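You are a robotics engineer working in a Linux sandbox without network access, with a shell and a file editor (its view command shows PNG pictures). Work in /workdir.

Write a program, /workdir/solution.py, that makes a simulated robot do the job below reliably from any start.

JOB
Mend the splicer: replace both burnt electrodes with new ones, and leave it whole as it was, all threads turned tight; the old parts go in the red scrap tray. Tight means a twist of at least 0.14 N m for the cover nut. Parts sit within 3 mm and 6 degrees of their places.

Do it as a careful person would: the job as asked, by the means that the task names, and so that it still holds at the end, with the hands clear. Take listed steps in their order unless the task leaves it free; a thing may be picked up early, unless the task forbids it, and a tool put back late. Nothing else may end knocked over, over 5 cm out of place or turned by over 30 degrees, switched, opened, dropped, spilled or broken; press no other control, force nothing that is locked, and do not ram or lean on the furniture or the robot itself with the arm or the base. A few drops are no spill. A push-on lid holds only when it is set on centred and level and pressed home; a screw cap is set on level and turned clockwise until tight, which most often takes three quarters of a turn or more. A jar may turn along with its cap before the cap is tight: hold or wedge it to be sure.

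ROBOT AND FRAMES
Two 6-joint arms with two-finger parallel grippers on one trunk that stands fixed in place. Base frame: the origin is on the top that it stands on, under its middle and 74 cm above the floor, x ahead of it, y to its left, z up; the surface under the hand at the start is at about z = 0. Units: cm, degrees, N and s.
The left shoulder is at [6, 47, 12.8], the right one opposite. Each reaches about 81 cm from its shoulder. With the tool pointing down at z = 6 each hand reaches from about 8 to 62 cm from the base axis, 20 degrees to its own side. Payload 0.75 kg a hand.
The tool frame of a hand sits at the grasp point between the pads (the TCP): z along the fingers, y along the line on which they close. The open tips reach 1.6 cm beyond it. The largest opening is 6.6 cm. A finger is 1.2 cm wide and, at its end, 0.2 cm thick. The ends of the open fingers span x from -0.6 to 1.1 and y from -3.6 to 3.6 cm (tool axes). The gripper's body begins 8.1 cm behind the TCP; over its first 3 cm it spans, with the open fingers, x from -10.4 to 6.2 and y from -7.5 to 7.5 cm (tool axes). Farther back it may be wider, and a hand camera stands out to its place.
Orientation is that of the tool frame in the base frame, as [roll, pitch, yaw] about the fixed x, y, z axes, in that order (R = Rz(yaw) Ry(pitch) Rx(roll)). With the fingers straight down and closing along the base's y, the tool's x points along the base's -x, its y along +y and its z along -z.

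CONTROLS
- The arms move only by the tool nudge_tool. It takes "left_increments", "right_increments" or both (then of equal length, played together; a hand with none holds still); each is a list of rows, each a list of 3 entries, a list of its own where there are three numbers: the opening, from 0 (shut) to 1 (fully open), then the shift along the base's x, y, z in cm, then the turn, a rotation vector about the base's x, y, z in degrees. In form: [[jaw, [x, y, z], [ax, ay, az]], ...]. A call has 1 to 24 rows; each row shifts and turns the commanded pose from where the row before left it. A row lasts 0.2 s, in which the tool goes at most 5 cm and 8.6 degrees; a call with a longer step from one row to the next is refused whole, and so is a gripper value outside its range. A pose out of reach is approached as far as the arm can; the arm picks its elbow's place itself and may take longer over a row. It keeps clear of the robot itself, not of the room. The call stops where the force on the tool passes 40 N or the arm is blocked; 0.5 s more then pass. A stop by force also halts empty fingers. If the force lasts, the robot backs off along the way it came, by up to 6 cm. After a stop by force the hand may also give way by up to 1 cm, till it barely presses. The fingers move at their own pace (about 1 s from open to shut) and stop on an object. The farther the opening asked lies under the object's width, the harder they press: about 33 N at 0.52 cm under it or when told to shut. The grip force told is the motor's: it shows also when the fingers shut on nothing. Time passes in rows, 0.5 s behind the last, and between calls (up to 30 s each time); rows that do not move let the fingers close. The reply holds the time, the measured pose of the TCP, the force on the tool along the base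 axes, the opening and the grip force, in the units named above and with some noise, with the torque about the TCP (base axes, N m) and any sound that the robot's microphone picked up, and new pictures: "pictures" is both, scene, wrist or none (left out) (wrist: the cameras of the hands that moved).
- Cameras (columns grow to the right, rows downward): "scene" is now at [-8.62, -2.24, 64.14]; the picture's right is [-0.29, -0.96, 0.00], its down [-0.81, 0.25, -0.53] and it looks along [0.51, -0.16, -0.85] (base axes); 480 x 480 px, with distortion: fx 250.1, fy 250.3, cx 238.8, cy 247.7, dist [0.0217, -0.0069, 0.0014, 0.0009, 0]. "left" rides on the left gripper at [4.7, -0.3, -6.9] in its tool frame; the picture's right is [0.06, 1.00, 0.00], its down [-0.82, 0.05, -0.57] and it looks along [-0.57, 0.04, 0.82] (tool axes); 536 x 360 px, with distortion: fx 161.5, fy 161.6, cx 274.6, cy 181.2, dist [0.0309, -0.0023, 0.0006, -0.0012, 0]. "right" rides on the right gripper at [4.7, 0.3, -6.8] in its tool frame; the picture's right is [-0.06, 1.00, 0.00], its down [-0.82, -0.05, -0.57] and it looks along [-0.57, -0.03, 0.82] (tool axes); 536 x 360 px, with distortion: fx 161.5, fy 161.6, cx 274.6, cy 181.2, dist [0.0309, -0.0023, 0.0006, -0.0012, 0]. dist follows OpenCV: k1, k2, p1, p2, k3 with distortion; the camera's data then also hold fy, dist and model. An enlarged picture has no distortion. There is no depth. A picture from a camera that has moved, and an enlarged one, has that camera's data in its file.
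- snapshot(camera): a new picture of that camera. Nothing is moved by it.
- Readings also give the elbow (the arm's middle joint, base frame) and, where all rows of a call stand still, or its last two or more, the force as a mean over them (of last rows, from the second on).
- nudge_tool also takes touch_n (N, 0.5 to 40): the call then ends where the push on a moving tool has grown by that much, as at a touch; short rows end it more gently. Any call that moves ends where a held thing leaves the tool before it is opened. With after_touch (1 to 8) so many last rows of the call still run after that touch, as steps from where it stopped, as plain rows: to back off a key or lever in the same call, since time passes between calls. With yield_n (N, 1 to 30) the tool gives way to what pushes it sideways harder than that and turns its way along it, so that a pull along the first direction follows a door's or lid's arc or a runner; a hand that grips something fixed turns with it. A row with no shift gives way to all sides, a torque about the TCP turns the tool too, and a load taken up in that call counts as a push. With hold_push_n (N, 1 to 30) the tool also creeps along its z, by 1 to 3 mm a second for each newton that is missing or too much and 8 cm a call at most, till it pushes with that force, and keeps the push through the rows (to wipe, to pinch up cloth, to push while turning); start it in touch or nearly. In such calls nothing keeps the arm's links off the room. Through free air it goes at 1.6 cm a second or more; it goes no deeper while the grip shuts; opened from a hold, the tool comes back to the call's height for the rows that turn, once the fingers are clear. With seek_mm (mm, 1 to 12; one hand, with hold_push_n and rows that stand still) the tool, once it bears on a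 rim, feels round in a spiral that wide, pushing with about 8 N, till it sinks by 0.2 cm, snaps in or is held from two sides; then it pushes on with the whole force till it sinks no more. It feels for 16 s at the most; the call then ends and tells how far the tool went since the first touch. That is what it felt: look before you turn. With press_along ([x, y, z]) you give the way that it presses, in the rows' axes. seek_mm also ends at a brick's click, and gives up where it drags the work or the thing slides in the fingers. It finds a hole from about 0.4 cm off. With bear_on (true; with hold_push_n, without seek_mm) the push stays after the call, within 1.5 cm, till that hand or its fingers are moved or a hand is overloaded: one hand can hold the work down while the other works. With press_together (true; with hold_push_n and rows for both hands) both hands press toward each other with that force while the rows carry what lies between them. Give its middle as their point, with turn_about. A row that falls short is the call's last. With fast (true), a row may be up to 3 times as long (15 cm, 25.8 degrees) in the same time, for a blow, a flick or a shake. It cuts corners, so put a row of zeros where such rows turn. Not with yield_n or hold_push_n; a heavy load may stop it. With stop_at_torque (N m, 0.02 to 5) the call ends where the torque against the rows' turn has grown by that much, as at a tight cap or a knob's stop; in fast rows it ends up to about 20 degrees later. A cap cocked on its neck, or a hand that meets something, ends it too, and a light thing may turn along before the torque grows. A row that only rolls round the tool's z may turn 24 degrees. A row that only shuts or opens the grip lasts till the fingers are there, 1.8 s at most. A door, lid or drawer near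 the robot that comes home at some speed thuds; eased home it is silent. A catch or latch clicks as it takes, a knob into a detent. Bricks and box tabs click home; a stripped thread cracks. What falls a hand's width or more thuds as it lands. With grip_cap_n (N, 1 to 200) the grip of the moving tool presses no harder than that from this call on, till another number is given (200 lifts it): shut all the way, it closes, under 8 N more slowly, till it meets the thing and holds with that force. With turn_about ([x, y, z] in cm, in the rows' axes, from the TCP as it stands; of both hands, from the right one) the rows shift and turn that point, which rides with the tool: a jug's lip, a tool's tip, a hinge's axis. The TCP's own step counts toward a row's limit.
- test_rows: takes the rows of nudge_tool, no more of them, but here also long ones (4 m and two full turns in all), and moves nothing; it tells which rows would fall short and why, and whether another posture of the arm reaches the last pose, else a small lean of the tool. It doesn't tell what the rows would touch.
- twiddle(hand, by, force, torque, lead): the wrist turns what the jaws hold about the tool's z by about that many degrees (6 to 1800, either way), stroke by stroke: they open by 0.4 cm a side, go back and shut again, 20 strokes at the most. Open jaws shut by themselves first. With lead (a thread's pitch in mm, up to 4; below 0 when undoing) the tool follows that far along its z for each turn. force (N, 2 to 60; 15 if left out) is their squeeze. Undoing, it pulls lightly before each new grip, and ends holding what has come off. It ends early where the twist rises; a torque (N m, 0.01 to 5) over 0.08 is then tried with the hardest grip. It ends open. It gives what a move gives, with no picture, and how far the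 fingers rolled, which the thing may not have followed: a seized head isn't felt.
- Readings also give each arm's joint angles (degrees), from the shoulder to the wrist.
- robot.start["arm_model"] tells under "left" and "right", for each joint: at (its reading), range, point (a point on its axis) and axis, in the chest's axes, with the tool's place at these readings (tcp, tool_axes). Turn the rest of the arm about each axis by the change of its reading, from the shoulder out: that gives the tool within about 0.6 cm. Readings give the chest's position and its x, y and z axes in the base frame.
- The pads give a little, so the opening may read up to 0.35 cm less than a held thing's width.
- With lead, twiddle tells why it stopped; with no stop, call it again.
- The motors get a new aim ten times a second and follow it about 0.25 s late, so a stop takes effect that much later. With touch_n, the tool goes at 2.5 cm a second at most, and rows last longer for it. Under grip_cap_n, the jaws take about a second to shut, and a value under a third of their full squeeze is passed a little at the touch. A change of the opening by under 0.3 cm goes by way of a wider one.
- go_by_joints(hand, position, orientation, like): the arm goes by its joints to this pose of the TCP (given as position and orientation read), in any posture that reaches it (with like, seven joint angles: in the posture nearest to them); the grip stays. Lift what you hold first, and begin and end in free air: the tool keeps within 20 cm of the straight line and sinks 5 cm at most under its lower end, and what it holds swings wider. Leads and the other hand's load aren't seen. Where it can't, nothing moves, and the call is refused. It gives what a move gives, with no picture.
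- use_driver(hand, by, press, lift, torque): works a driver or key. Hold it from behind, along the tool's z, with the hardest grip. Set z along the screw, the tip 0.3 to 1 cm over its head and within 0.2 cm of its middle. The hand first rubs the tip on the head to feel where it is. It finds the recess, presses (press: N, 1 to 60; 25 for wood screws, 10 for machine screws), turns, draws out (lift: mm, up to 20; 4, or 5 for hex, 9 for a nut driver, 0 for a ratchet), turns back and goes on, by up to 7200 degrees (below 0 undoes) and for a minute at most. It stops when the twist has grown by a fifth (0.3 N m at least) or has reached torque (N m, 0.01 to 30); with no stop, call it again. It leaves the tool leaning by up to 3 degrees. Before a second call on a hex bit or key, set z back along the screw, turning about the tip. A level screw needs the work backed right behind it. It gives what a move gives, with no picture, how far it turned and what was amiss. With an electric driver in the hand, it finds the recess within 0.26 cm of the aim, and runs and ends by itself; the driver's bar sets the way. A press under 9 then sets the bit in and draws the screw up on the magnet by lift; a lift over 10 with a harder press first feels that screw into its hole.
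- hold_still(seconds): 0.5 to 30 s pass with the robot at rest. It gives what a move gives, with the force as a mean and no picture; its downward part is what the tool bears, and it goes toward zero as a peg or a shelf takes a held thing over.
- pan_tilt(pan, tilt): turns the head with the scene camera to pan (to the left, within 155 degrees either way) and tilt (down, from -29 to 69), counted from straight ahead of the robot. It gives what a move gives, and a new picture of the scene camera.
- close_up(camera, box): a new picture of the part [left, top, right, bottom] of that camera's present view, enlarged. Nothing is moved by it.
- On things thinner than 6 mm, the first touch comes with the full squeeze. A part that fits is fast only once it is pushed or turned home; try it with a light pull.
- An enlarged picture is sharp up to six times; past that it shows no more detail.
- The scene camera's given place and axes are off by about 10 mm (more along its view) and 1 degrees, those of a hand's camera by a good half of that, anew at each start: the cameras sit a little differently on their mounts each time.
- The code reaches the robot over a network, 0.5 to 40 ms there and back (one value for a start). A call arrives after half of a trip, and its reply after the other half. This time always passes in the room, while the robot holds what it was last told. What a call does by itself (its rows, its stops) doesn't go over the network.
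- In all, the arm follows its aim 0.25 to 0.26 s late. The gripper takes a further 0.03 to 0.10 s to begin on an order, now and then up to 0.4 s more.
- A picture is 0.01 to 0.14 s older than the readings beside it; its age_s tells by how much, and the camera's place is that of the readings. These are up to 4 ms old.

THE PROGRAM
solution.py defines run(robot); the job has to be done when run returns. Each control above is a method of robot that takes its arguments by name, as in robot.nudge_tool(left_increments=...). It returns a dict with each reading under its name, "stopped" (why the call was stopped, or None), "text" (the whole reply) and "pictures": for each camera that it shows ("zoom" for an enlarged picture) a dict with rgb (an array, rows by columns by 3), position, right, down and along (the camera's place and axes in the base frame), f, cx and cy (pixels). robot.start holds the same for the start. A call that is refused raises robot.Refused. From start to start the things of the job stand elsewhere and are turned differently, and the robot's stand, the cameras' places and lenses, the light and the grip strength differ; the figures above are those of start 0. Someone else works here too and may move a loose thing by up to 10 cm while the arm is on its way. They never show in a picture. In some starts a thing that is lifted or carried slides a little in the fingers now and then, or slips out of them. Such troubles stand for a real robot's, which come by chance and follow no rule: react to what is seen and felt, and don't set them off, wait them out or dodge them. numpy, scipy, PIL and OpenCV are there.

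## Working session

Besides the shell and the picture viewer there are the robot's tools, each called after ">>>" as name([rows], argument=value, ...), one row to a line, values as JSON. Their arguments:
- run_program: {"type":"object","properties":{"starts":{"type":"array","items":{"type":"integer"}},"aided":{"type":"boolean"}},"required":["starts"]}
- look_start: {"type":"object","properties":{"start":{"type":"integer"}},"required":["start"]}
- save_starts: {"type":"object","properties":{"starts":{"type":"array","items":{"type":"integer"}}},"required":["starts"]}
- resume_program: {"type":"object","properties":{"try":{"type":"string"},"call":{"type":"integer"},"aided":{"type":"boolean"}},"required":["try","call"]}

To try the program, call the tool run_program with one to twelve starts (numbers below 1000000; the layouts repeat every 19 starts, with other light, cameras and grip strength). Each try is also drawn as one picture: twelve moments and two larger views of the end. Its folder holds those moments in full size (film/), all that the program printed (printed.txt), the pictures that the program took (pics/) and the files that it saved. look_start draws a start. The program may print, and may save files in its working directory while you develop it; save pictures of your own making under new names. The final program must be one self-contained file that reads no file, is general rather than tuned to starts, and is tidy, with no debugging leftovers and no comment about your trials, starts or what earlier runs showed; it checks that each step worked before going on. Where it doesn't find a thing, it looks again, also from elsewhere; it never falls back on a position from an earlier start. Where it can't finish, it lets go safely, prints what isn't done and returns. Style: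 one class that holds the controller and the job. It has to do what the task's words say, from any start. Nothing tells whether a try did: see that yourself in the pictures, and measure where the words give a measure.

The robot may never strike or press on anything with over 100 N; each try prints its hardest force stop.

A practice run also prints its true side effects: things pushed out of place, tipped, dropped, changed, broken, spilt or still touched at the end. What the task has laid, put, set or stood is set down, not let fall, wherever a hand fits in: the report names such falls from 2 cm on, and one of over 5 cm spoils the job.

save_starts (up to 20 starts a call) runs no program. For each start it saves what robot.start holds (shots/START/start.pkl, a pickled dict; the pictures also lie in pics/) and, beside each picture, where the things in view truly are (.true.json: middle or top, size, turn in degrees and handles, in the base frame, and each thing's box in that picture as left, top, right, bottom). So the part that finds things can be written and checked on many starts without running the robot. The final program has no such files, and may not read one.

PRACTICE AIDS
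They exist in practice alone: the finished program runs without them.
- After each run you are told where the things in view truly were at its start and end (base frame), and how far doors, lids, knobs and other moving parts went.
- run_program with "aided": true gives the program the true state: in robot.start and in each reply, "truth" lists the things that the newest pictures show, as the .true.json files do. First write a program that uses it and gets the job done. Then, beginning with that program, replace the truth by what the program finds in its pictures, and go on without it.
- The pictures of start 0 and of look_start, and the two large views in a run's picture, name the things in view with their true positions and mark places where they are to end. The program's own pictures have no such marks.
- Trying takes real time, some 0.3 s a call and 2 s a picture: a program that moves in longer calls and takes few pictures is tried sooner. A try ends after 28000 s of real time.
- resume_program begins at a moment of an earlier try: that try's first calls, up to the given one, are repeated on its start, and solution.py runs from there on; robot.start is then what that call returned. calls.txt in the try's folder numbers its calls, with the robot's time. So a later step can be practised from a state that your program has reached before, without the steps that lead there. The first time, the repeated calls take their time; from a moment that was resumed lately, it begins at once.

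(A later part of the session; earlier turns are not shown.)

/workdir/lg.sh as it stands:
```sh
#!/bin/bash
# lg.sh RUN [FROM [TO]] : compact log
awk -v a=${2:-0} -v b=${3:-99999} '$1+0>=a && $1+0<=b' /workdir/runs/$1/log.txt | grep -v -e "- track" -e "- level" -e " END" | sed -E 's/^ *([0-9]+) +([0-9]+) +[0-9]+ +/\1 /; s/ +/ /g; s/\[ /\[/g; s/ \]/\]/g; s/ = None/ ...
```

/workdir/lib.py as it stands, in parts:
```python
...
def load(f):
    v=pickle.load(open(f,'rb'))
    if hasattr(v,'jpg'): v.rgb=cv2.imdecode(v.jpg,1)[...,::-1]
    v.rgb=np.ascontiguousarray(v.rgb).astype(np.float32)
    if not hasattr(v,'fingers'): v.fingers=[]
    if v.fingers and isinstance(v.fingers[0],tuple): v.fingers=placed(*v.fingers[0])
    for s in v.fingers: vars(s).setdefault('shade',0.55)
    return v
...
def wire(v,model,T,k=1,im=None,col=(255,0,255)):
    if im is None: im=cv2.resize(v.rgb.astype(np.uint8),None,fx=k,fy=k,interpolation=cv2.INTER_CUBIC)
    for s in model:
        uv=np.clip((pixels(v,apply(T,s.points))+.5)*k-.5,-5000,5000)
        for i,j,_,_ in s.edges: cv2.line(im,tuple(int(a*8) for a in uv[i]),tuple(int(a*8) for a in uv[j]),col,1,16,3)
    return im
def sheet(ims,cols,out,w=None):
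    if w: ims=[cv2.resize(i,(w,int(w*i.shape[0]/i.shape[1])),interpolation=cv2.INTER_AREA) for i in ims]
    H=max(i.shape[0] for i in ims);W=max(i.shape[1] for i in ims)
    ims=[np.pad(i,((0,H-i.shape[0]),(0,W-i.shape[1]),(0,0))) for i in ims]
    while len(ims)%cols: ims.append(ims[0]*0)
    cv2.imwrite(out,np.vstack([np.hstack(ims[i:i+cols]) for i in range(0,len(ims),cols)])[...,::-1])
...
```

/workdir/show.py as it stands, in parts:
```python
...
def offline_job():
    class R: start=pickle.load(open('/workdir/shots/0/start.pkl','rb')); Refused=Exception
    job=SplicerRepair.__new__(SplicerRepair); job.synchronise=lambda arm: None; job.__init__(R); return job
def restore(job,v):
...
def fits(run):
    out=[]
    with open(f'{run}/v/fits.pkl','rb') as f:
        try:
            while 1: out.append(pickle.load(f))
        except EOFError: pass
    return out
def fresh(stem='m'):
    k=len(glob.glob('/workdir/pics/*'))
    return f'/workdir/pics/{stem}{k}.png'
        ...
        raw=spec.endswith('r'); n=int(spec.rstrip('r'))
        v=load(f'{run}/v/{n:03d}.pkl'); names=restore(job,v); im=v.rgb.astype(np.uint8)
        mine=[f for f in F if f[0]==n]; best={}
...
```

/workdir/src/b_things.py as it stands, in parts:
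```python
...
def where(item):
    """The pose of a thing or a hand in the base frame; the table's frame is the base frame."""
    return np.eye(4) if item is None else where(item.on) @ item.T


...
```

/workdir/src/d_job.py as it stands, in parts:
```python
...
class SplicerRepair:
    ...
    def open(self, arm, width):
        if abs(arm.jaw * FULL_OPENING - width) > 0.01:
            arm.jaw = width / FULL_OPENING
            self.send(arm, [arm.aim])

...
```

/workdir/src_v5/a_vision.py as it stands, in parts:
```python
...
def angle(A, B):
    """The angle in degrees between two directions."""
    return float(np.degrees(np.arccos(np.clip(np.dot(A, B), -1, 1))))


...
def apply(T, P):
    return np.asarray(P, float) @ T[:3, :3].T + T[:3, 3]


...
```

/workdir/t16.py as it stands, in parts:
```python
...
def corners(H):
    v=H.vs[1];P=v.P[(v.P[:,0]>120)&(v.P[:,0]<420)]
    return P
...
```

```bash
cd /workdir; for s in 74 72 78 71; do echo "== $s"; grep "=====\|SETBACK\|DROP\|VERDICT\|GUIDED\|GIVEUP\|STOP\|REFUSED" runs/048_start$s/log.txt | sed 's/  */ /g' | cut -c1-175 | awk '/=====/{h=$0;next}{if(h){print h;h=""};print}' | head -42; done
```

```text
== 74
 46 59 120 ===== 1 take off the wind hood
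 68 87 159 DROP wind hood from [15.9 -6.13 18.46]
 72 92 165 SETBACK in travel right [ 20.89 -25.15 9.7 0.02 0.51 90.24] : dev drop
 149 190 319 VERDICT wind hood WRONG err 24.8 [16.46 -3.47 12.95] tilt 3 true ([25.7, -24.2, 2.9], 180, -59.0)
 153 196 327 GUIDED v64 q 0.49 d 4.6 [ 25.28 -22.67 0.05 -0.85 0.1 -146.51] [ 25.31 -22.66 2.92] tilt 1
 159 202 335 SETBACK in pick way(right cost 4.6 grasp [ -0. -0. 5. 0.9 0. 180. ] to None [ 0. -19. 0. -0. -0. -90.]) wind hood : the wind hood is not where it was
 193 243 408 VERDICT wind hood ok err 1.2 [ 25.72 -23.95 4.07] tilt 1 true ([25.7, -24.2, 2.9], 180, -59.0)
 200 255 421 SETBACK in pick way(right cost 4.7 grasp [-0. -0. 5. 0. 0.5 -0. ] to None [ 0. -19. 0. 0. 0. 90.]) wind hood : the wind hood is not where it was
 233 294 493 VERDICT wind hood ok err 1.3 [ 25.64 -23.96 4.15] tilt 1 true ([25.7, -24.2, 2.9], 180, -59.0)
 240 306 506 SETBACK in pick way(right cost 9.7 grasp [ 0. 0. 5. -0. 0.7 -0. ] to None [ 0. -19. 0. 0. 0. 90.]) wind hood : the wind hood is not where it was
 291 366 610 VERDICT wind hood WRONG err 24.8 [16.57 -3.3 12.68] tilt 4 true ([25.7, -24.2, 2.9], 180, -59.0)
 295 372 618 GUIDED v134 q 0.50 d 4.7 [ 25.26 -22.64 0.07 -0.75 0.02 -146.48] [ 25.29 -22.63 2.94] tilt 1
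 301 378 625 SETBACK in pick way(right cost 9.7 grasp [ 0. 0. 5. -0.8 -0. -180. ] to None [ 0. -19. 0. -0. -0. -90.]) wind hood : the wind hood is not where it was
 498 608 967 VERDICT wind hood ok err 1.2 [ 25.72 -23.98 4.06] tilt 1 true ([25.7, -24.2, 2.9], 180, -59.0)
 505 619 978 SETBACK in pick way(right cost 14.7 grasp [ 0. 0. 5. 0.8 0. -180. ] to None [ 0. -19. 0. -0. -0. -90.]) wind hood : the wind hood is not where it was
 733 900 1439 VERDICT wind hood ok err 1.3 [ 25.65 -23.95 4.13] tilt 1 true ([25.7, -24.2, 2.9], 180, -59.0)
 740 912 1453 SETBACK in pick way(right cost 19.7 grasp [ 0. -0. 5. -1.1 0. 180. ] to None [ 0. -19. 0. -0. -0. -90.]) wind hood : the wind hood is not where it was
 940 1155 1904 VERDICT wind hood ok err 1.3 [ 25.67 -23.94 4.14] tilt 1 true ([25.7, -24.2, 2.9], 180, -59.0)
 947 1168 1924 SETBACK in pick way(right cost 24.7 grasp [ -0. -0. 5. -1. -0. 180.] to None [ 0. -19. 0. -0. -0. -90.]) wind hood : the wind hood is not where it was
1146 1409 2356 VERDICT wind hood ok err 1.3 [ 25.68 -23.93 4.16] tilt 1 true ([25.7, -24.2, 2.9], 180, -59.0)
1153 1421 2370 SETBACK in pick way(right cost 29.7 grasp [ -0. 0. 5. -1. -0. 180.] to None [ 0. -19. 0. -0. -0. -90.]) wind hood : the wind hood is not where it was
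1352 1658 2742 VERDICT wind hood ok err 1.2 [ 25.66 -23.93 4.11] tilt 1 true ([25.7, -24.2, 2.9], 180, -59.0)
1359 1670 2759 SETBACK in pick way(right cost 34.7 grasp [ -0. 0. 5. -1. -0. 180.] to None [ 0. -19. 0. -0. -0. -90.]) wind hood : the wind hood is not where it was
1559 1910 3119 VERDICT wind hood ok err 1.3 [ 25.67 -23.94 4.15] tilt 1 true ([25.7, -24.2, 2.9], 180, -59.0)
1566 1922 3130 SETBACK in pick way(right cost 39.7 grasp [ -0. -0. 5. -1. 0. 180.] to None [ 0. -19. 0. -0. -0. -90.]) wind hood : the wind hood is not where it was
1752 2137 3413 VERDICT wind hood ok err 1.3 [ 25.37 -23.96 4.13] tilt 1 true ([25.7, -24.2, 2.9], 180, -59.0)
1769 2156 3434 SETBACK in shut right wind hood g1.4 : the fingers did not get hold of the wind hood
 if DROP and _tm.time() - _S.t0 > 3700: raise TimeoutError('dev time limit')
== 72
 87 117 205 ===== 3 take off the mirror bridge
 112 147 242 STOP stopped in row 3 (right hand): the held thing left the tool; the commanded pose is now the measured one
 113 148 243 SETBACK in follow right (26, 6) : the right arm was stopped: stopped in row 3 (right hand): the held thing left the tool; the commanded pose is now the measured o
 154 205 349 SETBACK in pick way(right cost 6.6 grasp [-1. 0. 0.2 0.6 -0.6 90. ] to None [ 30. -22. 0. -0. -0. -90.]) mirror bridge : the fingers met something on their way to
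 180 232 408 SETBACK in plan mirror bridge None : there is no way to take the mirror bridge to its place
 332 425 732 SETBACK in plan mirror bridge None : there is no way to take the mirror bridge to its place
 483 613 1069 SETBACK in plan mirror bridge None : there is no way to take the mirror bridge to its place
 634 798 1443 SETBACK in plan mirror bridge None : there is no way to take the mirror bridge to its place
 785 1006 1926 SETBACK in plan mirror bridge None : there is no way to take the mirror bridge to its place
1361 1785 3160 ===== 10 fit the first new electrode
1387 1825 3199 DROP first new electrode from [20.29 -3.08 14.92]
1391 1831 3204 SETBACK in travel left [ 20.05 -4.46 15.28 0.11 -0.18 146.16] : dev drop
1425 1874 3291 VERDICT first new electrode ok err 0.3 [19.74 -3.26 11.08] tilt 1 true ([20.0, -3.3, 11.0], 0, -36.0)
1461 1913 3333 STOP stopped in row 17 (right hand): the held thing left the tool; the commanded pose is now the measured one
1462 1913 3334 SETBACK in follow right (40, 6) : the right arm was stopped: stopped in row 17 (right hand): the held thing left the tool; the commanded pose is now the measure
1497 1953 3408 VERDICT first new electrode ok err 0.2 [ 15.23 -22.12 1.63] tilt 90 true ([15.4, -22.1, 1.6], 90, -154.0)
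1703 2203 3695 ===== 13 put back the second electrode cover
 if DROP and _tm.time() - _S.t0 > 3700: raise TimeoutError('dev time limit')
== 78
 137 180 309 ===== 4 take off the first cover nut
 221 292 468 DROP first cover nut from [ -2.79 -15.89 16.56]
 225 298 472 SETBACK in travel right [ -2.74 -16.03 5.8 0. 0. 180. ] : dev drop
 254 333 545 VERDICT first cover nut ok err 1.0 [ -2.4 -15.93 0.73] tilt 0 true ([-3.4, -15.7, 0.9], 0, 152.0)
 421 566 841 ===== 7 take off the second electrode cover
 448 598 878 DROP second electrode cover from [11.5 5.06 17.85]
 452 604 882 SETBACK in travel left [15. 16.96 5.38 -0.21 -0.04 0.16] : dev drop
 497 670 1043 VERDICT second electrode cover ok err 0.6 [8.25 6.71 1.34] tilt 0 true ([8.6, 6.6, 0.9], 0, 148.0)
 531 716 1102 ===== 8 scrap the first burnt electrode
 556 750 1144 DROP first burnt electrode from [ 14.53 -14.76 15.91]
 560 756 1150 SETBACK in travel right [ 19.68 -25.81 6.24 -0.03 0.04 59.88] : dev drop
 598 794 1264 VERDICT first burnt electrode ok err 0.1 [ 14.39 -12.06 0.6 ] tilt 0 true ([14.4, -12.0, 0.6], 90, 159.0)
 674 881 1381 ===== 10 fit the first new electrode
 705 900 1410 SETBACK in pick way(right cost 33.6 grasp [ -0. 0. 0.9 31.3 8.4 -147.1] to None [ 0. -13. 0. 0. 0. 0.]) first new electrode : the first new electrode is not wher
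 814 1141 2094 SETBACK in shut right first new electrode g1.6 : the fingers did not get hold of the first new electrode
 933 1418 2769 SETBACK in shut right first new electrode g1.2 : the fingers did not get hold of the first new electrode
 991 1548 3055 SETBACK in pick way(right cost 9.3 grasp [ 0. 0. 0.8 0. 0. 180. ] to splicer [0. 3. 0. 0. 0. 0.]) first new electrode : the first new electrode is not where it 
1068 1697 3312 SETBACK in shut right first new electrode g1.6 : the fingers did not get hold of the first new electrode
1156 1902 3667 SETBACK in pick way(right cost 21.2 grasp [ 0. 0. 0.8 0. 0. 180. ] to splicer [0. 3. 0. 0. 0. 0.]) first new electrode : the first new electrode is not where it
 if DROP and _tm.time() - _S.t0 > 3700: raise TimeoutError('dev time limit')
== 71
 563 750 1104 ===== 12 put back the first electrode cover
 587 780 1145 DROP first electrode cover from [ 27.14 -23.27 14.76]
 591 786 1150 SETBACK in travel right [ 20.4 -4.2 14.6 -0.08 -0.11 164.76] : dev drop
 620 815 1234 VERDICT first electrode cover ok err 0.6 [ 29.39 -25.07 0.79] tilt 180 true ([28.9, -25.3, 0.9], 180, -74.0)
 758 998 1504 ===== 13 put back the second electrode cover
 782 1033 1546 DROP second electrode cover from [15.18 -2.88 23.9 ]
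 786 1039 1551 SETBACK in travel right [ 15.12 -2.99 14.53 -0.18 0.28 164.83] : dev drop
 815 1076 1666 VERDICT second electrode cover ok err 0.7 [15.13 -2.69 10.49] tilt 1 true ([15.0, -3.3, 10.9], 0, -107.0)
 853 1120 1723 ===== 14 put back the first cover nut
 877 1153 1760 DROP first cover nut from [ 16.33 -16.73 16.69]
 881 1159 1765 SETBACK in travel right [19.8 -6.3 16.54 0.06 0.1 75.02] : dev drop
 908 1192 1901 VERDICT first cover nut ok err 0.4 [ 28.32 -16.38 0.88] tilt 180 true ([28.0, -16.6, 0.9], 180, 148.0)
1147 1582 2530 STOP stopped in row 5 (right hand): the torque grew by the amount asked; the commanded pose is now the measured one
1156 1590 2540 ===== 15 put back the second cover nut
1242 1765 2864 STOP stopped in row 6 (right hand): the torque grew by the amount asked; the commanded pose is now the measured one
1251 1773 2882 ===== 16 put back the mirror bridge
1272 1795 2914 DROP mirror bridge from [ 33.21 -48.14 5.41]
1276 1801 2920 SETBACK in travel right [ 17.99 -2.6 15.98 -0.03 0.25 -15.05] : dev drop
1320 1857 3021 VERDICT mirror bridge ok err 0.3 [ 33.28 -49.37 0.51] tilt 0 true ([33.0, -49.2, 0.5], 0, -93.0)
1354 1900 3073 ===== 17 put back the wind hood
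1386 1944 3118 DROP wind hood from [ 15.1 -13.42 17.45]
1390 1949 3122 SETBACK in travel right [17.9 -3.53 18.88 -0.22 0.17 74.49] : dev drop
1711 2339 3683 SETBACK in search wind hood : the wind hood is nowhere to be seen
1711 2339 3683 VERDICT wind hood NONE err 13.3 [ 15.02 -13.38 2.88] tilt 0 true ([20.0, -25.7, 4.1], 180, 106.0)
1717 2352 3694 GUIDED v434 q 0.36 d 6.9 [ 21.24 -23.43 0.15 0.11 0.3 -162.97] [ 21.23 -23.44 3.03] tilt 0
 if DROP and _tm.time() - _S.t0 > 3700: raise TimeoutError('dev time limit')
```

```bash
cd /workdir && W=200 ./lg.sh 048_start78 674 1173 | grep -v "settle\|survey\|find None\|chart\|match v.* splicer\|> find\|leads first\|> put\|> set_down\|< find = True on None \[1[59]\|< find = True on None \[[34]" | cut -c1-190 | head -120
```

```text
674 match v189 scrap tray q 0.93 d 0.2 [20.01 -27.29 -0.02 0.11 0.33 -93.11] shift [0.09 -0. 0.02]
674 match v189 second burnt el q 0.78 d 0.4 [18.74 -30.2 0.45 0.31 -0.18 58.36] shift [0.03 -0.17 0.13]
674 < put = True 
674 ===== 10 fit the first new el
674 > move first new el splicer
691 test_rows right hand would fall short: row 16 (row 16: the arm would meet the robot's body; short by 1.1 cm and 0.0 degrees; no clear posture reaches the last p
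694 test_rows right hand would fall short: row 16 (row 16: the arm would meet the robot's body; short by 2.4 cm and 0.0 degrees; no clear posture reaches the last p
697 test_rows right hand would fall short: row 16 (row 16: the arm would meet the robot's body; short by 2.1 cm and 0.0 degrees; no clear posture reaches the last p
700 - plan first new el splicer = 
700 > pick first new el
704 - travel right [8.34 -33.84 5.47 -14.18 21.16 66.17] 
705 match v192 first new el q 0.20 d 13.4 [10.44 -37.85 0.14 0.11 -0.18 -140.04] shift [2.88 -2.12 0.14]
705 match v192 first new el q 0.30 d 0.5 [10.79 -38.25 0.19 0.06 -0.22 -138.06] shift [0.34 -0.4 0.04]
705 SETBACK in pick first new el : the first new el is not where it was
705 > recover first new el
716 < find = True on None [5.64 -23.38 0. 0. 0. -56.78]
718 < find = True on el holder [0.8 2.93 0.62 0.05 -0.06 -96.49]
724 < find = True on None [29.82 -21.74 -0.03 -0.06 -0.1 0.97]
728 < find = True on None [51.25 -43.13 -0.19 -0.09 0.55 3.37]
730 < find = True on None [13.82 13.66 -0.3 0.21 -0.17 173.43]
730 > retrieve first new el False
732 < leads = [0. 2.7 0.] | [0.1 -41.3 0.] 
755 < find = False on None [7.56 -35.73 0. 0.08 -0.11 -142.77]
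776 < find = False on None [7.56 -35.73 0. 0.08 -0.11 -142.77]
798 < find = True on el holder [1.81 -0.71 0.71 0.07 0.03 -3.53]
798 < retrieve = True 
800 - plan first new el splicer = 
800 > pick first new el
804 - travel right [6.03 -25.29 6.56 -0. -0.09 119.7] 
805 match v268 el holder q 0.68 d 1.4 [6.16 -23.48 -0.22 0.29 -0.15 -60.13] shift [0.52 -0.11 -0.22]
805 match v268 first new el q 0.67 d 1.0 [6.43 -26.26 0.51 0.38 -0.15 -61.74] shift [-0.01 -0.85 0.03]
807 match v269 first new el q 0.65 d 0.6 [6.51 -26.4 0.49 0.37 -0.13 -61.81] shift [0.07 -0.14 -0.02]
812 - lower right [6.51 -26.4 1.34 -0. -0. 118.19] 0.50 = 0.01 calls 4 err [-0.06 0.07 -0.02]
814 SETBACK in shut right first new el g1.6 : the fingers did not get hold of the first new el
814 > recover first new el
826 < find = True on None [5.64 -23.37 0. 0. 0. -56.79]
828 < find = True on el holder [0.8 2.94 0.62 0.04 -0.02 -95.34]
834 < find = True on None [29.83 -21.74 -0.03 -0.05 -0.09 0.77]
838 < find = True on None [51.25 -43.13 -0.19 -0.09 0.53 3.37]
840 < find = True on None [13.82 13.66 -0.3 0.2 -0.15 173.42]
840 > retrieve first new el False
842 < leads = [0. 2.7 0.] | [0.1 -41.3 0.] 
863 < find = False on el holder [2.7 -1.15 0.72 0.06 0.05 -1.68]
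883 < find = False on el holder [2.7 -1.15 0.72 0.06 0.05 -1.68]
903 < find = True on el holder [-1.6 -0.12 1.55 -6.89 -123.62 123.97]
903 < retrieve = True 
919 - plan first new el splicer = 
919 > pick first new el
923 - travel right [1.33 -22.97 5.65 50.68 5.43 -161.08] 
924 match v342 el holder q 0.79 d 5.3 [6.2 -22.98 -0. 1.32 1.31 -59.84] shift [0.56 0.39 -0.]
924 match v342 first new el q 0.61 d 2.5 [4.71 -21.87 1.98 -55.82 -96.07 84.44] shift [-0.59 -0.16 0.39]
926 match v343 first new el q 0.65 d 0.5 [4.54 -21.97 2.27 -54.18 -98.43 84.58] shift [-0.17 -0.11 0.29]
931 - lower right [4.03 -22.28 2.19 58.81 13.44 -155.35] 0.50 = 0.04 calls 4 err [-0.03 0.02 -0.03]
933 SETBACK in shut right first new el g1.2 : the fingers did not get hold of the first new el
933 > recover first new el
946 < find = True on None [5.64 -23.37 0. 0. 0. -56.76]
948 < find = True on el holder [0.81 2.92 0.62 0.05 -0.1 -97.79]
954 < find = True on None [29.82 -21.74 -0.03 -0.04 -0.08 0.78]
958 < find = True on None [51.25 -43.13 -0.19 -0.09 0.52 3.37]
960 < find = True on None [13.82 13.66 -0.3 0.21 -0.16 173.43]
960 > retrieve first new el False
962 < leads = [0. 2.7 0.] | [0.1 -41.3 0.] 
985 < find = True on el holder [-0.93 -0.89 0.66 0.01 -0.05 -15.45]
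985 < retrieve = True 
987 - plan first new el splicer = 
987 > pick first new el
990 - travel right [4.38 -23.08 6.51 -0.06 0.02 107.79] 
991 match v385 el holder q 0.85 d 1.2 [6.07 -23.6 -0.19 0.18 -0.03 -60.18] shift [0.43 -0.22 -0.19]
991 match v385 first new el q 0.44 d 4.5 [4.22 -21.23 0.48 0.23 -0.03 -76.76] shift [-0.62 2.01 0.01]
991 SETBACK in pick first new el : the first new el is not where it was
991 > recover first new el
1002 < find = True on None [5.62 -23.33 0. 0. 0. -56.78]
1004 < find = True on el holder [0.85 2.91 0.63 0.06 -0.09 -97.94]
1010 < find = True on None [29.83 -21.74 -0.03 -0.05 -0.09 0.8]
1014 < find = True on None [51.25 -43.13 -0.19 -0.09 0.52 3.38]
1016 < find = True on None [13.79 13.65 -0.25 0.19 -0.19 173.42]
1016 > retrieve first new el False
1018 < leads = [0. 2.7 0.] | [0.1 -41.3 0.] 
1037 < find = True on el holder [2.65 -0.87 0.62 0.1 -0.24 -3.48]
1037 < retrieve = True 
1052 - plan first new el splicer = 
1052 > pick first new el
1056 - travel right [6.32 -26.01 6.47 -0.31 0.04 119.74] 
1057 match v423 el holder q 0.85 d 1.4 [6.17 -23.46 -0.24 0.02 -0.24 -60.12] shift [0.55 -0.13 -0.24]
1057 match v423 first new el q 0.72 d 0.3 [6.51 -26.36 0.48 0.01 -0.52 -61.71] shift [-0.22 -0.17 0.09]
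1059 match v424 first new el q 0.57 d 0.3 [6.54 -26.37 0.49 0.13 -0.43 -61.08] shift [0.03 -0.02 0.01]
1066 - lower right [6.54 -26.37 1.34 -0. -0. 118.92] 0.50 = 0.01 calls 4 err [0.04 0.02 -0.01]
1068 SETBACK in shut right first new el g1.6 : the fingers did not get hold of the first new el
1068 > recover first new el
1080 < find = True on None [5.68 -23.42 0. 0. 0. -56.72]
1082 < find = True on el holder [0.75 2.93 0.61 0.04 -0.02 -95.51]
1088 < find = True on None [29.83 -21.74 -0.03 -0.05 -0.09 0.73]
1092 < find = True on None [51.25 -43.13 -0.19 -0.08 0.53 3.37]
1094 < find = True on None [13.81 13.66 -0.29 0.2 -0.15 173.42]
1094 > retrieve first new el False
1096 < leads = [0. 2.7 0.] | [0.1 -41.3 0.] 
1116 < find = False on el holder [2.71 -1.13 0.72 0.18 -0.11 -0.96]
1136 < find = True on el holder [3.08 0.11 0.51 -0.1 0.01 -3.96]
1136 < retrieve = True 
1151 - plan first new el splicer = 
1151 > pick first new el
1155 - travel right [7.47 -25.94 6.36 0.07 0.1 119.32] 
1156 match v480 el holder q 0.88 d 1.3 [6.15 -23.4 -0.21 -0.13 -0.22 -60.11] shift [0.47 0.02 -0.21]
1156 match v480 first new el q 0.50 d 1.7 [8.81 -26.05 0.36 -0.26 -0.12 -67.05] shift [1.03 -0.03 0.04]
1156 SETBACK in pick first new el : the first new el is not where it was
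1156 > recover first new el
1167 < find = True on None [5.64 -23.38 0. 0. 0. -56.77]
1169 < find = True on el holder [0.81 2.92 0.62 0.05 -0.09 -97.86]
1173 Traceback (most recent call last):
```

```bash
cd /workdir && W=200 ./lg.sh 048_start72 100 200 | grep -v "settle\|survey\|find None\|chart" | cut -c1-190 | head -50; echo ...; W=200 ./lg.sh 048_start72 785 1000 | grep -v "settle\|survey\|find None\|chart\|test_rows" | cut -c1-190 | head -30
```

```text
101 match v36 splicer q 0.87 d 0.2 [20.99 -2.37 9.91 0.02 -0.27 144.74] shift [0.01 -0.03 -0.06]
101 match v36 mirror bridge q 0.86 d 0.0 [20.97 -2.37 11.59 -0.02 0.47 144.73] shift [-0.01 0.01 0.01]
106 - lower right [21.75 -2.92 11.77 -0. 0. 54.73] 0.50 = -0.01 calls 4 err [-0.05 0.02 -0.07]
108 - shut right mirror bridge g3.1 w 2.99 tw -0.01 q5 15.1 lag 0.01 z 13.47
110 < pick = True 
110 > put mirror bridge
110 > set_down mirror bridge 
112 STOP stopped in row 3 (right hand): the held thing left the tool; the commanded pose is now the measured one
113 SETBACK in follow right (26, 6) : the right arm was stopped: stopped in row 3 (right hand): the held thing left the tool; the commanded pose is now the measured one
113 > recover mirror bridge
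121 < find = True on None [21.1 -2.33 10. 0. 0. 144.01]
123 < find = True on None [10.67 27.16 0. -0. -0. -90.18]
125 < find = True on None [24.06 23.45 0. 0. 0. -89.65]
127 < find = True on None [30.05 34.6 -0.01 -0.08 -0.1 27.03]
129 < find = True on None [31.61 23.9 -0. -0.09 -0.23 173.13]
131 < find = True on None [9.13 -19.07 -0.2 -0.06 -0.15 -90.53]
131 > retrieve mirror bridge True
131 > leads mirror bridge
132 match v50 splicer q 0.83 d 1.2 [21.17 -2.33 9.87 -1.09 -0.19 143.99] shift [0.07 -0.01 -0.13]
133 < leads = [1. -0.4 0.4] [-0.2 -2.2 1.6] [-0.3 1.7 1.6] [-0.2 2.9 1.6] [-1.4 0. 1.7] | [0] 
138 > find right mirror bridge [20.48 -1.42 10.4] 13.00 [20.5 -1.4 10.4] [22.5 -0.7 11.6] [20.3 -3.8 11.6] [19.5 -4.8 11.6] [22.2 -3.2 11.7] (0.8, 0.3, 0.8, 12.0)
139 match v52 splicer q 0.90 d 0.3 [20.94 -2.4 9.82 0.07 0.09 144.79] shift [-0.16 -0.07 -0.18]
141 < find = True on splicer [-1.92 0.12 1.65 -34.13 0.6 171.37]
141 < retrieve = True 
143 - plan mirror bridge None = 
143 > pick mirror bridge
146 - travel right [23.27 -4.3 16.59 21.11 9.67 48.6] 
147 match v55 splicer q 0.93 d 1.1 [21.05 -2.25 10.04 0.51 -0.74 144.15] shift [0.1 0.15 0.22]
147 match v55 mirror bridge q 0.73 d 0.9 [22.4 -3.33 11.4 11.07 28.69 -40.46] shift [-0.13 0.15 -0.26]
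149 match v56 mirror bridge q 0.56 d 3.8 [22.42 -3.09 10.63 9.13 23.46 -40.97] shift [0.02 0.24 -0.77]
154 - lower right [21.82 -2.55 11.17 23.55 9.48 47.44] 0.50 = 1.03 calls 3 err [-0.45 0.35 -0.88]
154 SETBACK in pick mirror bridge : the fingers met something on their way to the mirror bridge
154 > recover mirror bridge
161 < find = True on None [21.09 -2.33 10. 0. 0. 143.98]
163 < find = True on None [10.67 27.16 0. -0. -0. -90.19]
165 < find = True on None [24.06 23.45 0. 0. 0. -89.64]
167 < find = True on None [30.05 34.6 -0.01 -0.08 -0.1 27.05]
169 < find = True on None [31.6 23.9 -0. -0.14 -0.08 172.61]
171 < find = True on None [9.13 -19.07 -0.2 -0.06 -0.15 -90.53]
171 > retrieve mirror bridge False
171 > leads mirror bridge
172 match v70 splicer q 0.80 d 1.3 [21.18 -2.33 9.86 -1.12 -0.17 143.99] shift [0.08 -0. -0.14]
173 < leads = [0.9 -0.4 0.4] [-0.2 -2.2 1.6] [-0.3 1.8 1.6] [-0.2 2.9 1.6] [-1.4 0. 1.7] | [0] 
178 > find right mirror bridge [21.51 -2.32 11.18] 13.00 [20.6 -1.5 10.4] [22.5 -0.7 11.6] [20.3 -3.9 11.6] [19.5 -4.8 11.6] [22.2 -3.2 11.7] (0.8, 0.3, 0.8, 12.0)
179 match v72 splicer q 0.87 d 0.4 [20.91 -2.37 9.81 0.11 -0.18 145.1] shift [-0.18 -0.04 -0.19]
180 < find = True on splicer [1.45 -0.58 1.47 169.53 -13.15 -47.67]
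180 < retrieve = True 
180 SETBACK in plan mirror bridge None : there is no way to take the mirror bridge to its place
180 > recover mirror bridge
187 < find = True on None [21.1 -2.33 10. 0. 0. 144.]
...
785 < find = True on splicer [0.94 -0.58 0.7 2.4 31.35 -5.19]
785 < retrieve = True 
785 SETBACK in plan mirror bridge None : there is no way to take the mirror bridge to its place
785 > recover mirror bridge
792 < find = True on None [21.1 -2.33 10. 0. 0. 144.]
794 < find = True on None [10.67 27.16 0. -0. -0. -90.19]
796 < find = True on None [24.06 23.45 0. 0. 0. -89.6]
798 < find = True on None [30.05 34.6 -0.01 -0.08 -0.11 27.1]
800 < find = True on None [31.61 23.9 -0. -0.15 -0.08 172.61]
802 < find = True on None [9.13 -19.07 -0.2 -0.06 -0.15 -90.52]
802 > retrieve mirror bridge False
802 > leads mirror bridge
803 match v347 splicer q 0.84 d 1.3 [21.19 -2.34 9.85 -1.09 -0.25 143.99] shift [0.09 -0.01 -0.15]
804 < leads = [0.7 -0.7 -0.2] [-0.2 -2.2 1.6] [-0.3 1.8 1.6] [-0.2 2.9 1.6] [-1.4 0. 1.7] | [0] 
808 > find left mirror bridge [26. 4. 0.] 7.00 [26. 4. 0.] (0.8, 0.3, 0.8, 12.0)
810 < find = False on splicer [0.94 -0.58 0.7 2.4 31.35 -5.19]
813 > find left mirror bridge [26. 4. 0.] 7.00 [26. 4. 0.] (0.8, 0.3, 0.8, 12.0)
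815 < find = False on splicer [0.94 -0.58 0.7 2.4 31.35 -5.19]
819 > find left mirror bridge [26. 4. 0.] 7.00 [26. 4. 0.] (0.8, 0.3, 0.8, 12.0)
821 < find = False on splicer [0.94 -0.58 0.7 2.4 31.35 -5.19]
824 > find left mirror bridge [26. 4. 0.] 7.00 [26. 4. 0.] (0.8, 0.3, 0.8, 12.0)
826 < find = False on splicer [0.94 -0.58 0.7 2.4 31.35 -5.19]
832 > find right mirror bridge [27. -8. 0.] 7.00 [27. -8. 0.] (0.8, 0.3, 0.8, 12.0)
834 < find = False on splicer [0.94 -0.58 0.7 2.4 31.35 -5.19]
837 > find right mirror bridge [27. -8. 0.] 7.00 [27. -8. 0.] (0.8, 0.3, 0.8, 12.0)
839 < find = False on splicer [0.94 -0.58 0.7 2.4 31.35 -5.19]
842 > find right mirror bridge [27. -8. 0.] 7.00 [27. -8. 0.] (0.8, 0.3, 0.8, 12.0)
844 < find = False on splicer [0.94 -0.58 0.7 2.4 31.35 -5.19]
847 > find right mirror bridge [27. -8. 0.] 7.00 [27. -8. 0.] (0.8, 0.3, 0.8, 12.0)
849 < find = False on splicer [0.94 -0.58 0.7 2.4 31.35 -5.19]
```

```bash
cd /workdir && W=200 ./lg.sh 048_start72 925 1010 | grep -v "settle\|survey\|find None\|chart\|test_rows\|find = False" | cut -c1-190 | head -30; grep -a "< find = True on splicer" runs/048_start72/log.txt | cut -c1-120 | head; cat > t79.py <<'E'
from show import *
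job=offline_job(); run=sys.argv[1]; name=sys.argv[2]; F=fits(run); ims=[]
for n in map(int,sys.argv[3:]):
    v=load(f'{run}/v/{n:03d}.pkl'); names=restore(job,v); it=[t for t in job.things if name in t.name][0]
    T=where(it); mine=[f for f in F if f[0]==n and f[1]==it.name]
    if mine: T=max(mine,key=lambda f:f[6])[5]
    im=wire(v,it.model,T,1); cv2.putText(im,str(n),(5,20),0,.6,(255,255,0),2); ims.append(im)
    print(n,[(t['centre'],t['tilt'],t['yaw']) for t in v.truth or [] if name in t['name'] and 'centre' in t], apply(T,(it.corners.min(0)+it.corners.max(0))/2), angle(T[:3,2],(0,0,1)))
out=fresh(); sheet(ims,2,out); print(out)
E
python3 t79.py runs/048_start72 bridge 53 55 56 73
```

```text
929 > find right mirror bridge [-5. -4. 0.] 7.00 [-5. -4. 0.] (0.8, 0.3, 0.8, 12.0)
935 > find right mirror bridge [21.58 -2.09 11.43] 13.00 [21. -1.4 9.8] [22.5 -0.7 11.6] [20.3 -3.9 11.6] [19.5 -4.8 11.6] [22.2 -3.2 11.7] (0.8, 0.3, 0.8, 12.0)
936 match v397 splicer q 0.84 d 0.4 [20.91 -2.38 9.8 0.2 -0.06 145.02] shift [-0.19 -0.05 -0.2]
937 < find = True on splicer [1.39 -0.32 1.99 -173.4 8.89 44.98]
937 < retrieve = True 
939 - plan mirror bridge None = 
939 > pick mirror bridge
942 - travel right [18.94 -0.42 16.25 -27.09 -12.33 47.86] 
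943 match v399 splicer q 0.93 d 3.3 [21.09 -2.36 9.88 -1.27 1.18 145.41] shift [0.17 0.02 0.08]
943 match v399 mirror bridge q 0.99 d 0.1 [20.11 -1.35 11.89 51.72 142.85 -14.51] shift [0.01 -0.08 0.05]
945 match v400 mirror bridge q 0.94 d 0.6 [20.14 -1.34 11.69 51.82 138.27 -20.53] shift [0.03 0. -0.2]
950 - lower right [20.92 -2.04 11.86 -34.21 -10.52 47.1] 0.50 = -0.01 calls 4 err [-0.01 -0.19 -0.2]
956 - shut right mirror bridge g3.1 w 2.99 tw -0.11 q5 30.3 lag -0.07 z 13.06
958 < pick = True 
958 > put mirror bridge
958 > set_down mirror bridge 
961 - travel right [30.94 -21.85 5.39 -0.85 0.44 89.88] 
962 match v401 mirror bridge q 0.89 d 0.7 [30.06 -22.03 6.13 -0.93 -178.94 -0.45] shift [0.01 0.01 0.15]
962 - check_hold right v401 mirror bridge = True held [-0.97 0.08 0.68 127.41 126.32 2.8]
968 - lower right [30.97 -21.92 -0.93 -1.99 -0.63 90.48] = 1.37 calls 5 err [-0.04 -0.06 -1.41]
968 < set_down = True 
971 > find right mirror bridge [30.04 -21.93 1.16] 5
973 < find = True on None [30.1 -21.83 0.85 0.84 -179.81 0.74]
974 match v404 mirror bridge q 0.99 d 0.4 [30.08 -21.95 0.85 0.6 -175.57 1.8] shift [-0.02 -0.12 0.01]
974 < put = True 
974 ===== 4 take off the first cover nut
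974 > move first cover nut None
977 match v405 splicer q 0.85 d 1.8 [21.2 -2.34 9.84 -1.22 -0.19 143.98] shift [0.11 0.02 -0.04]
980 - plan first cover nut None = 
980 > pick first cover nut
 141  175  327     < find = True on splicer [ -1.92   0.12   1.65 -34.13   0.6  171.37]
 180  232  407     < find = True on splicer [  1.45  -0.58   1.47 169.53 -13.15 -47.67]
 332  425  731     < find = True on splicer [ 0.91 -0.21  1.08  2.09 32.88 -5.12]
 483  613 1068     < find = True on splicer [ 0.99 -0.75  0.46 -3.53 31.17 -8.5 ]
 634  798 1443     < find = True on splicer [ 0.84 -0.21  1.1   2.58 32.96 -4.94]
 785 1006 1924     < find = True on splicer [ 0.94 -0.58  0.7   2.4  31.35 -5.19]
 937 1214 2390     < find = True on splicer [   1.39   -0.32    1.99 -173.4     8.89   44.98]
1425 1874 3291     < find = True on splicer [ 0.39  2.22  0.49 -0.64 -1.18  0.11]
53 [([20.9, -2.2, 12.0], 40, 139.0)] [20.03 -1.49 10.72] 175.62366304335583
55 [([20.9, -2.2, 12.0], 40, 139.0)] [21.96 -2.94 12.29] 30.101380885686044
56 [([20.9, -2.2, 12.0], 40, 139.0)] [21.91 -2.64 11.46] 24.632640257797107
73 [([21.0, -2.2, 12.0], 34, 139.0)] [20.84 -1.79 11.37] 148.6082567884611
/workdir/pics/m41.png
```

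View /workdir/pics/m41.png

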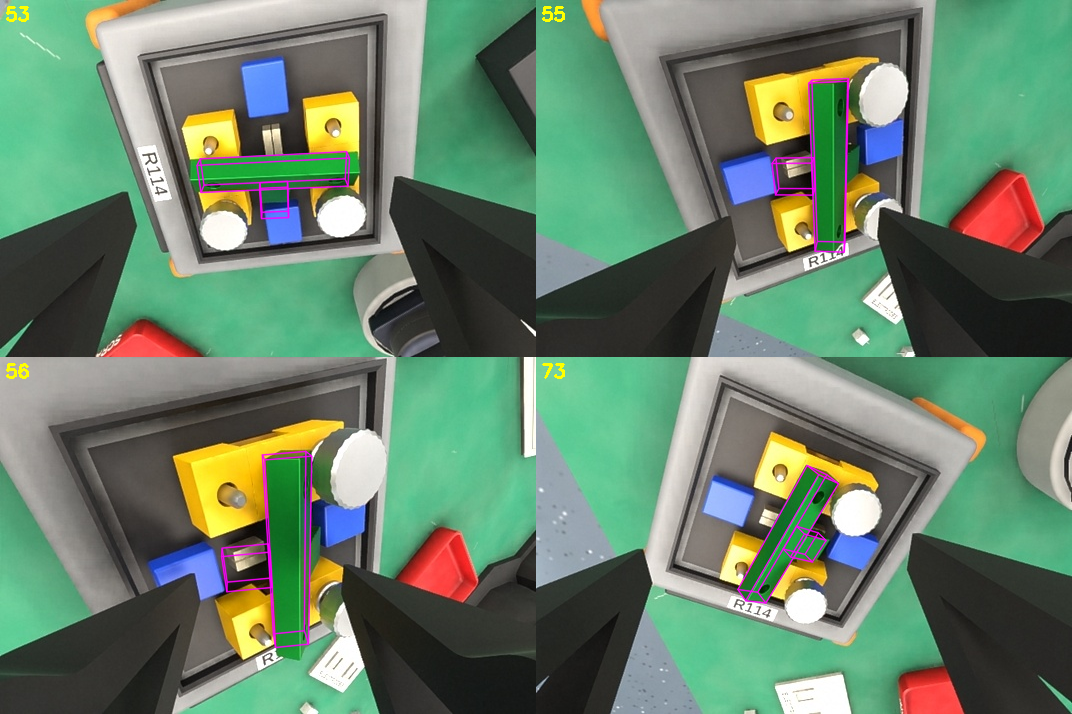

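```bash
cd /workdir && cat > t80.py <<'E'
from show import *
run,name=sys.argv[1:3]; last=None
for f in sorted(glob.glob(run+'/v/[0-9]*.pkl')):
    v=pickle.load(open(f,'rb'))
    for t in v.truth or []:
        if t['name']==name and 'centre' in t:
            k=np.r_[t['centre'][:2],t['yaw']/5]
            if last is None or np.abs(k-last).max()>.21: print(f[-7:-4],t['centre'],t['yaw']); last=k
E
python3 t80.py runs/048_start88 'splicer body'; python3 t80.py runs/048_start71 leaflet; for s in 88 73 79 76 77 80 70 75; do echo "== $s"; grep -a "=====\|SETBACK\|VERDICT\|GUIDED\|GIVEUP\|REFUSED" runs/048_start$s/log.txt | grep -av "dev drop\|VERDICT.* ok err" | sed 's/  */ /g' | sed 's/way(.*) //' | cut -c1-150 | awk '/=====/{h=$0;next}{if(h){print h;h=""};print}' | head -14; done
```

```text
001 [41.1, -13.4, 6.3] 101.0
053 [41.0, -13.4, 6.3] 103.0
331 [40.7, -13.2, 6.3] 105.0
001 [44.2, -3.7, 13.3] -108.0
040 [45.1, -3.6, 13.3] -106.0
== 88
1049 1309 1889 ===== 14 put back the first cover nut
1105 1370 2022 VERDICT first cover nut WRONG err 37.9 [ 27.44 -16.65 0.99] tilt 67 true ([51.6, -45.8, 0.9], 180, 5.0)
1110 1384 2046 GUIDED v227 q 0.50 d 0.9 [ 51.43 -46.42 0.75 -58.21 -48.14 -87.79] [ 51.59 -45.61 1.1 ] tilt 67
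1121 1394 2067 SETBACK in pick first cover nut : the first cover nut is not where it was
1159 1442 2198 SETBACK in pick first cover nut : the first cover nut is not where it was
1201 1490 2329 SETBACK in pick first cover nut : the first cover nut is not where it was
== 73
 48 55 130 ===== 1 take off the wind hood
 99 119 224 VERDICT wind hood WRONG err 2.9 [ -2.06 -20.58 2.75] tilt 0 true ([-4.8, -19.8, 2.9], 0, 82.0)
 103 125 232 GUIDED v47 q 0.95 d 10.0 [ -1.88 -20.48 -0.21 -0.05 0.53 83.09] [ -1.87 -20.46 2.66] tilt 0
 138 166 286 ===== 3 take off the mirror bridge
 197 227 377 VERDICT mirror bridge WRONG err 1.9 [ 19.97 -15.35 12.01] tilt 0 true ([18.5, -14.1, 12.2], 0, 60.0)
 201 230 384 GUIDED v74 q 1.00 d 6.8 [ 20.46 -14.51 11.54 0.39 0.1 60.11] [ 19.99 -15.35 12.01] tilt 0
 637 796 1187 ===== 9 scrap the second burnt electrode
 728 899 1339 SETBACK in put second burnt electrode : the second burnt electrode is not where it was
 835 1028 1642 ===== 10 fit the first new electrode
 931 1149 1796 SETBACK in set_down first new electrode : the first new electrode did not come to rest at the right height
 963 1201 1985 SETBACK in set_down first new electrode : the first new electrode did not come to rest at the right height
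 995 1249 2132 SETBACK in set_down first new electrode : the first new electrode did not come to rest at the right height
1027 1297 2283 SETBACK in set_down first new electrode : the first new electrode did not come to rest at the right height
1059 1344 2430 SETBACK in set_down first new electrode : the first new electrode did not come to rest at the right height
== 79
 276 387 601 ===== 5 take off the second cover nut
 423 604 913 SETBACK in pick second cover nut : the second cover nut is not where it was
 480 696 1070 SETBACK in follow right (34, 6) : the right arm was stopped: stopped in row 5 (right hand): the held thing left the tool; the commanded 
 552 802 1260 SETBACK in put second cover nut : the second cover nut is not where it was
 654 940 1479 ===== 7 take off the second electrode cover
 972 1483 2554 SETBACK in search second electrode cover : the second electrode cover is nowhere to be seen
 972 1483 2554 VERDICT second electrode cover NONE err 74.0 [ 33.66 -23.09 0.85] tilt 0 true ([33.5, -22.8, -73.1], 0, 86.0)
 972 1483 2554 GIVEUP take off the second electrode cover lost
1011 1541 2621 ===== 9 scrap the second burnt electrode
1033 1570 2659 SETBACK in shut left second burnt electrode g1.6 : the fingers did not get hold of the second burnt electrode
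1186 1773 3041 ===== 10 fit the first new electrode
1197 1789 3055 SETBACK in pick first new electrode : the first new electrode is not where it was
== 76
1433 1898 2944 ===== 17 put back the wind hood
1490 1965 3025 VERDICT wind hood WRONG err 21.7 [19.46 3.5 12.44] tilt 6 true ([20.7, 22.9, 2.9], 0, 0.0)
1494 1972 3032 GUIDED v310 q 0.93 d 1.1 [21.16 23.19 -0.22 0.27 0.36 0.62] [21.18 23.18 2.66] tilt 0
== 77
 477 633 922 ===== 10 fit the first new electrode
 580 755 1172 VERDICT first new electrode WRONG err 11.5 [ 3.11 -12.09 0.47] tilt 0 true ([7.9, -22.6, 0.6], 90, -138.0)
 584 767 1179 GUIDED v149 q 0.98 d 1.8 [ 8.03 -23.71 0.05 -0.1 0.05 88.13] [ 8.83 -23.73 0.65] tilt 0
== 80
 751 990 1396 ===== 13 put back the second electrode cover
 880 1168 1671 SETBACK in follow left (45, 6) : the left arm was stopped: stopped in row 22 (left hand): the held thing left the tool; the commanded p
== 70
 544 662 990 ===== 10 fit the first new electrode
 578 697 1033 SETBACK in shut left first new electrode g1.6 : the fingers did not get hold of the first new electrode
== 75
```

```bash
cd /workdir && W=200 ./lg.sh 048_start73 835 1130 | grep -v "settle\|survey\|find None\|chart\|test_rows\|find = True on\|> put\|> set_down\|< pick\|match v.* splicer" | cut -c1-170 | head -50; grep -a "match v3[0-9] \|match v40 \|travel" runs/048_start71/log.txt | sed -n 1,30p | sed 's/  */ /g' | cut -c1-140 | tail -14
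```

```text
835 match v212 scrap tray q 0.89 d 2.6 [4.96 22.1 0.23 -1.02 -0.93 -89.5] shift [-0.01 0.06 -0.16]
835 match v212 second burnt el q 0.83 d 0.1 [4.69 25.28 0.31 -1.32 1.59 119.8] shift [0. -0.01 -0.05]
835 < put = True 
835 ===== 10 fit the first new el
835 > move first new el splicer
853 - plan first new el splicer = 
853 > pick first new el
857 - travel right [13.47 2.99 5.47 -16.26 3.56 154.68] 
858 match v215 first new el q 1.00 d 4.7 [15.99 1.74 0.49 0.11 -0.1 -99.38] shift [1.58 -0.81 0.52]
860 match v216 first new el q 1.00 d 0.2 [15.99 1.7 0.44 -0.01 0.2 -99.17] shift [-0. -0.04 -0.06]
865 - lower right [15.99 1.7 1.04 -16.16 3.5 155.08] 0.50 = -0.03 calls 4 err [0.02 0.03 0.1]
867 - shut right first new el g1.2 w 1.12 tw 0.03 q5 -67.7 lag -0.20 z 2.49
872 - travel right [0.04 -23.92 5.44 -9.36 9.7 89.5] 
873 match v217 first new el q 0.90 d 0.2 [-0.05 -23.79 4.88 -0.06 -1.2 179.88] shift [0.02 0.02 -0.02]
873 - check_hold right v217 first new el = True held [0. -0.01 0.58 10.3 10.21 -89.72]
879 - lower right [-0. -24.99 -0.62 -10.2 10.29 89.43] = 1.55 calls 5 err [-0.04 -0.19 -1.56]
879 < set_down = True 
883 match v218 first new el q 1.00 d 0.3 [0.05 -24.86 0.6 0.02 0.05 179.12] shift [0.01 -0.05 0.24]
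883 < put = True 
890 - plan first new el splicer = 
890 > pick first new el
894 - travel right [0.05 -24.85 6.45 0.02 0.05 179.12] 
895 match v221 first new el q 1.00 d 1.1 [0.12 -24.69 0.21 0.59 0.04 179.27] shift [0.07 0.16 -0.39]
897 match v222 first new el q 0.96 d 0.7 [0.06 -24.75 0.12 1.22 -0.04 179.5] shift [-0.07 -0.06 -0.09]
902 - lower right [0.06 -24.75 0.97 0. -0. 179.51] 0.50 = 0.02 calls 4 err [-0.07 -0.03 -0.03]
904 - shut right first new el g1.6 w 1.51 tw 0.04 q5 -69.0 lag -0.05 z 2.60
905 > seat first new el 
908 - travel right [16.79 -12.2 15.38 -0.11 0.05 59.64] 
909 match v223 first new el q 0.78 d 0.7 [16.88 -12.1 14.23 -0.78 -0.83 60.71] shift [0.08 0.02 -0.1]
909 - check_hold right v223 first new el = False held [0.01 -0.02 0.61 4.51 51.88 -0.72]
909 < seat = False 
909 < put = False 
924 - plan first new el splicer = 
926 - travel right [29.69 -58.39 4.86 4.28 34.9 -1.35] 
927 match v224 first new el q 0.90 d 0.0 [29.99 -58.51 4.31 -0.93 -17.6 -1.56] shift [0. -0. 0.02]
927 - check_hold right v224 first new el = True held [0. -0.01 0.6 4.47 52.08 -0.42]
931 - lower right [26.83 -58. -0.44 4.2 35.1 -1.07] = 2.53 calls 3 err [-0.25 -0.02 -2.47]
931 SETBACK in set_down first new el : the first new el did not come to rest at the right height
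931 > recover first new el
956 - plan first new el None = 
958 - travel right [29.68 -58.38 4.84 4.28 34.91 -1.06] 
959 match v246 first new el q 0.88 d 0.7 [29.96 -58.46 4.04 -0.86 -17.61 -1.66] shift [0.06 -0.03 -0.18]
959 - check_hold right v246 first new el = True held [0.01 0.01 0.79 4.49 52.3 0.23]
963 - lower right [26.77 -57.98 -0.26 4.2 35.13 -0.43] = 2.35 calls 3 err [-0.14 0.03 -2.35]
963 SETBACK in set_down first new el : the first new el did not come to rest at the right height
963 > recover first new el
988 - plan first new el None = 
990 - travel right [29.63 -58.35 5.02 4.38 34.92 -0.44] 
991 match v268 first new el q 0.89 d 0.1 [29.95 -58.3 4.25 -0.73 -18.32 -1.35] shift [0. -0. -0.06]
991 - check_hold right v268 first new el = True held [0.03 0.01 0.84 4.64 52.81 0.23]
 338 461 726 - travel right [ 20.42 -4.27 15.02 -0. 0. 164.7 ] = None 
 353 485 756 - travel right [ 41.99 -54.95 5.48 -0.07 -0.04 -0.04] = None 
 373 508 785 - travel right [ 15.19 -2.94 15.12 -0. 0. 164.77] = None 
 389 535 820 - travel right [ 50.96 -37.03 5.32 0. 0.16 89.79] = None 
 411 560 850 - travel right [20.43 -4.24 15.49 0. 0. 74.64] = None 
 425 578 874 - travel right [ 19.72 -29.57 6.18 0.08 -0.11 60.07] = None 
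 448 605 909 - travel right [15.23 -2.93 15.53 -0. -0. 74.63] = None 
 463 623 936 - travel right [ 21.11 -23.84 6.38 0.29 0.19 32.27] = None 
 488 660 980 - travel right [ 10.14 -29.9 5.95 0.21 0.07 -115.35] = None 
 504 682 1005 - travel right [20.42 -4.28 14.97 -0.1 0.05 74.65] = None 
 533 716 1050 - travel right [ 2.81 -13.74 5.91 -0.02 0.04 -131.53] = None 
 547 734 1073 - travel right [15.2 -2.96 14.94 0.02 -0.09 74.31] = None 
 573 762 1120 - travel right [ 42.13 -55.03 5.48 0.29 -0.62 -0.12] = None 
 591 786 1150 SETBACK in travel right [ 20.4 -4.2 14.6 -0.08 -0.11 164.76] : dev drop
```

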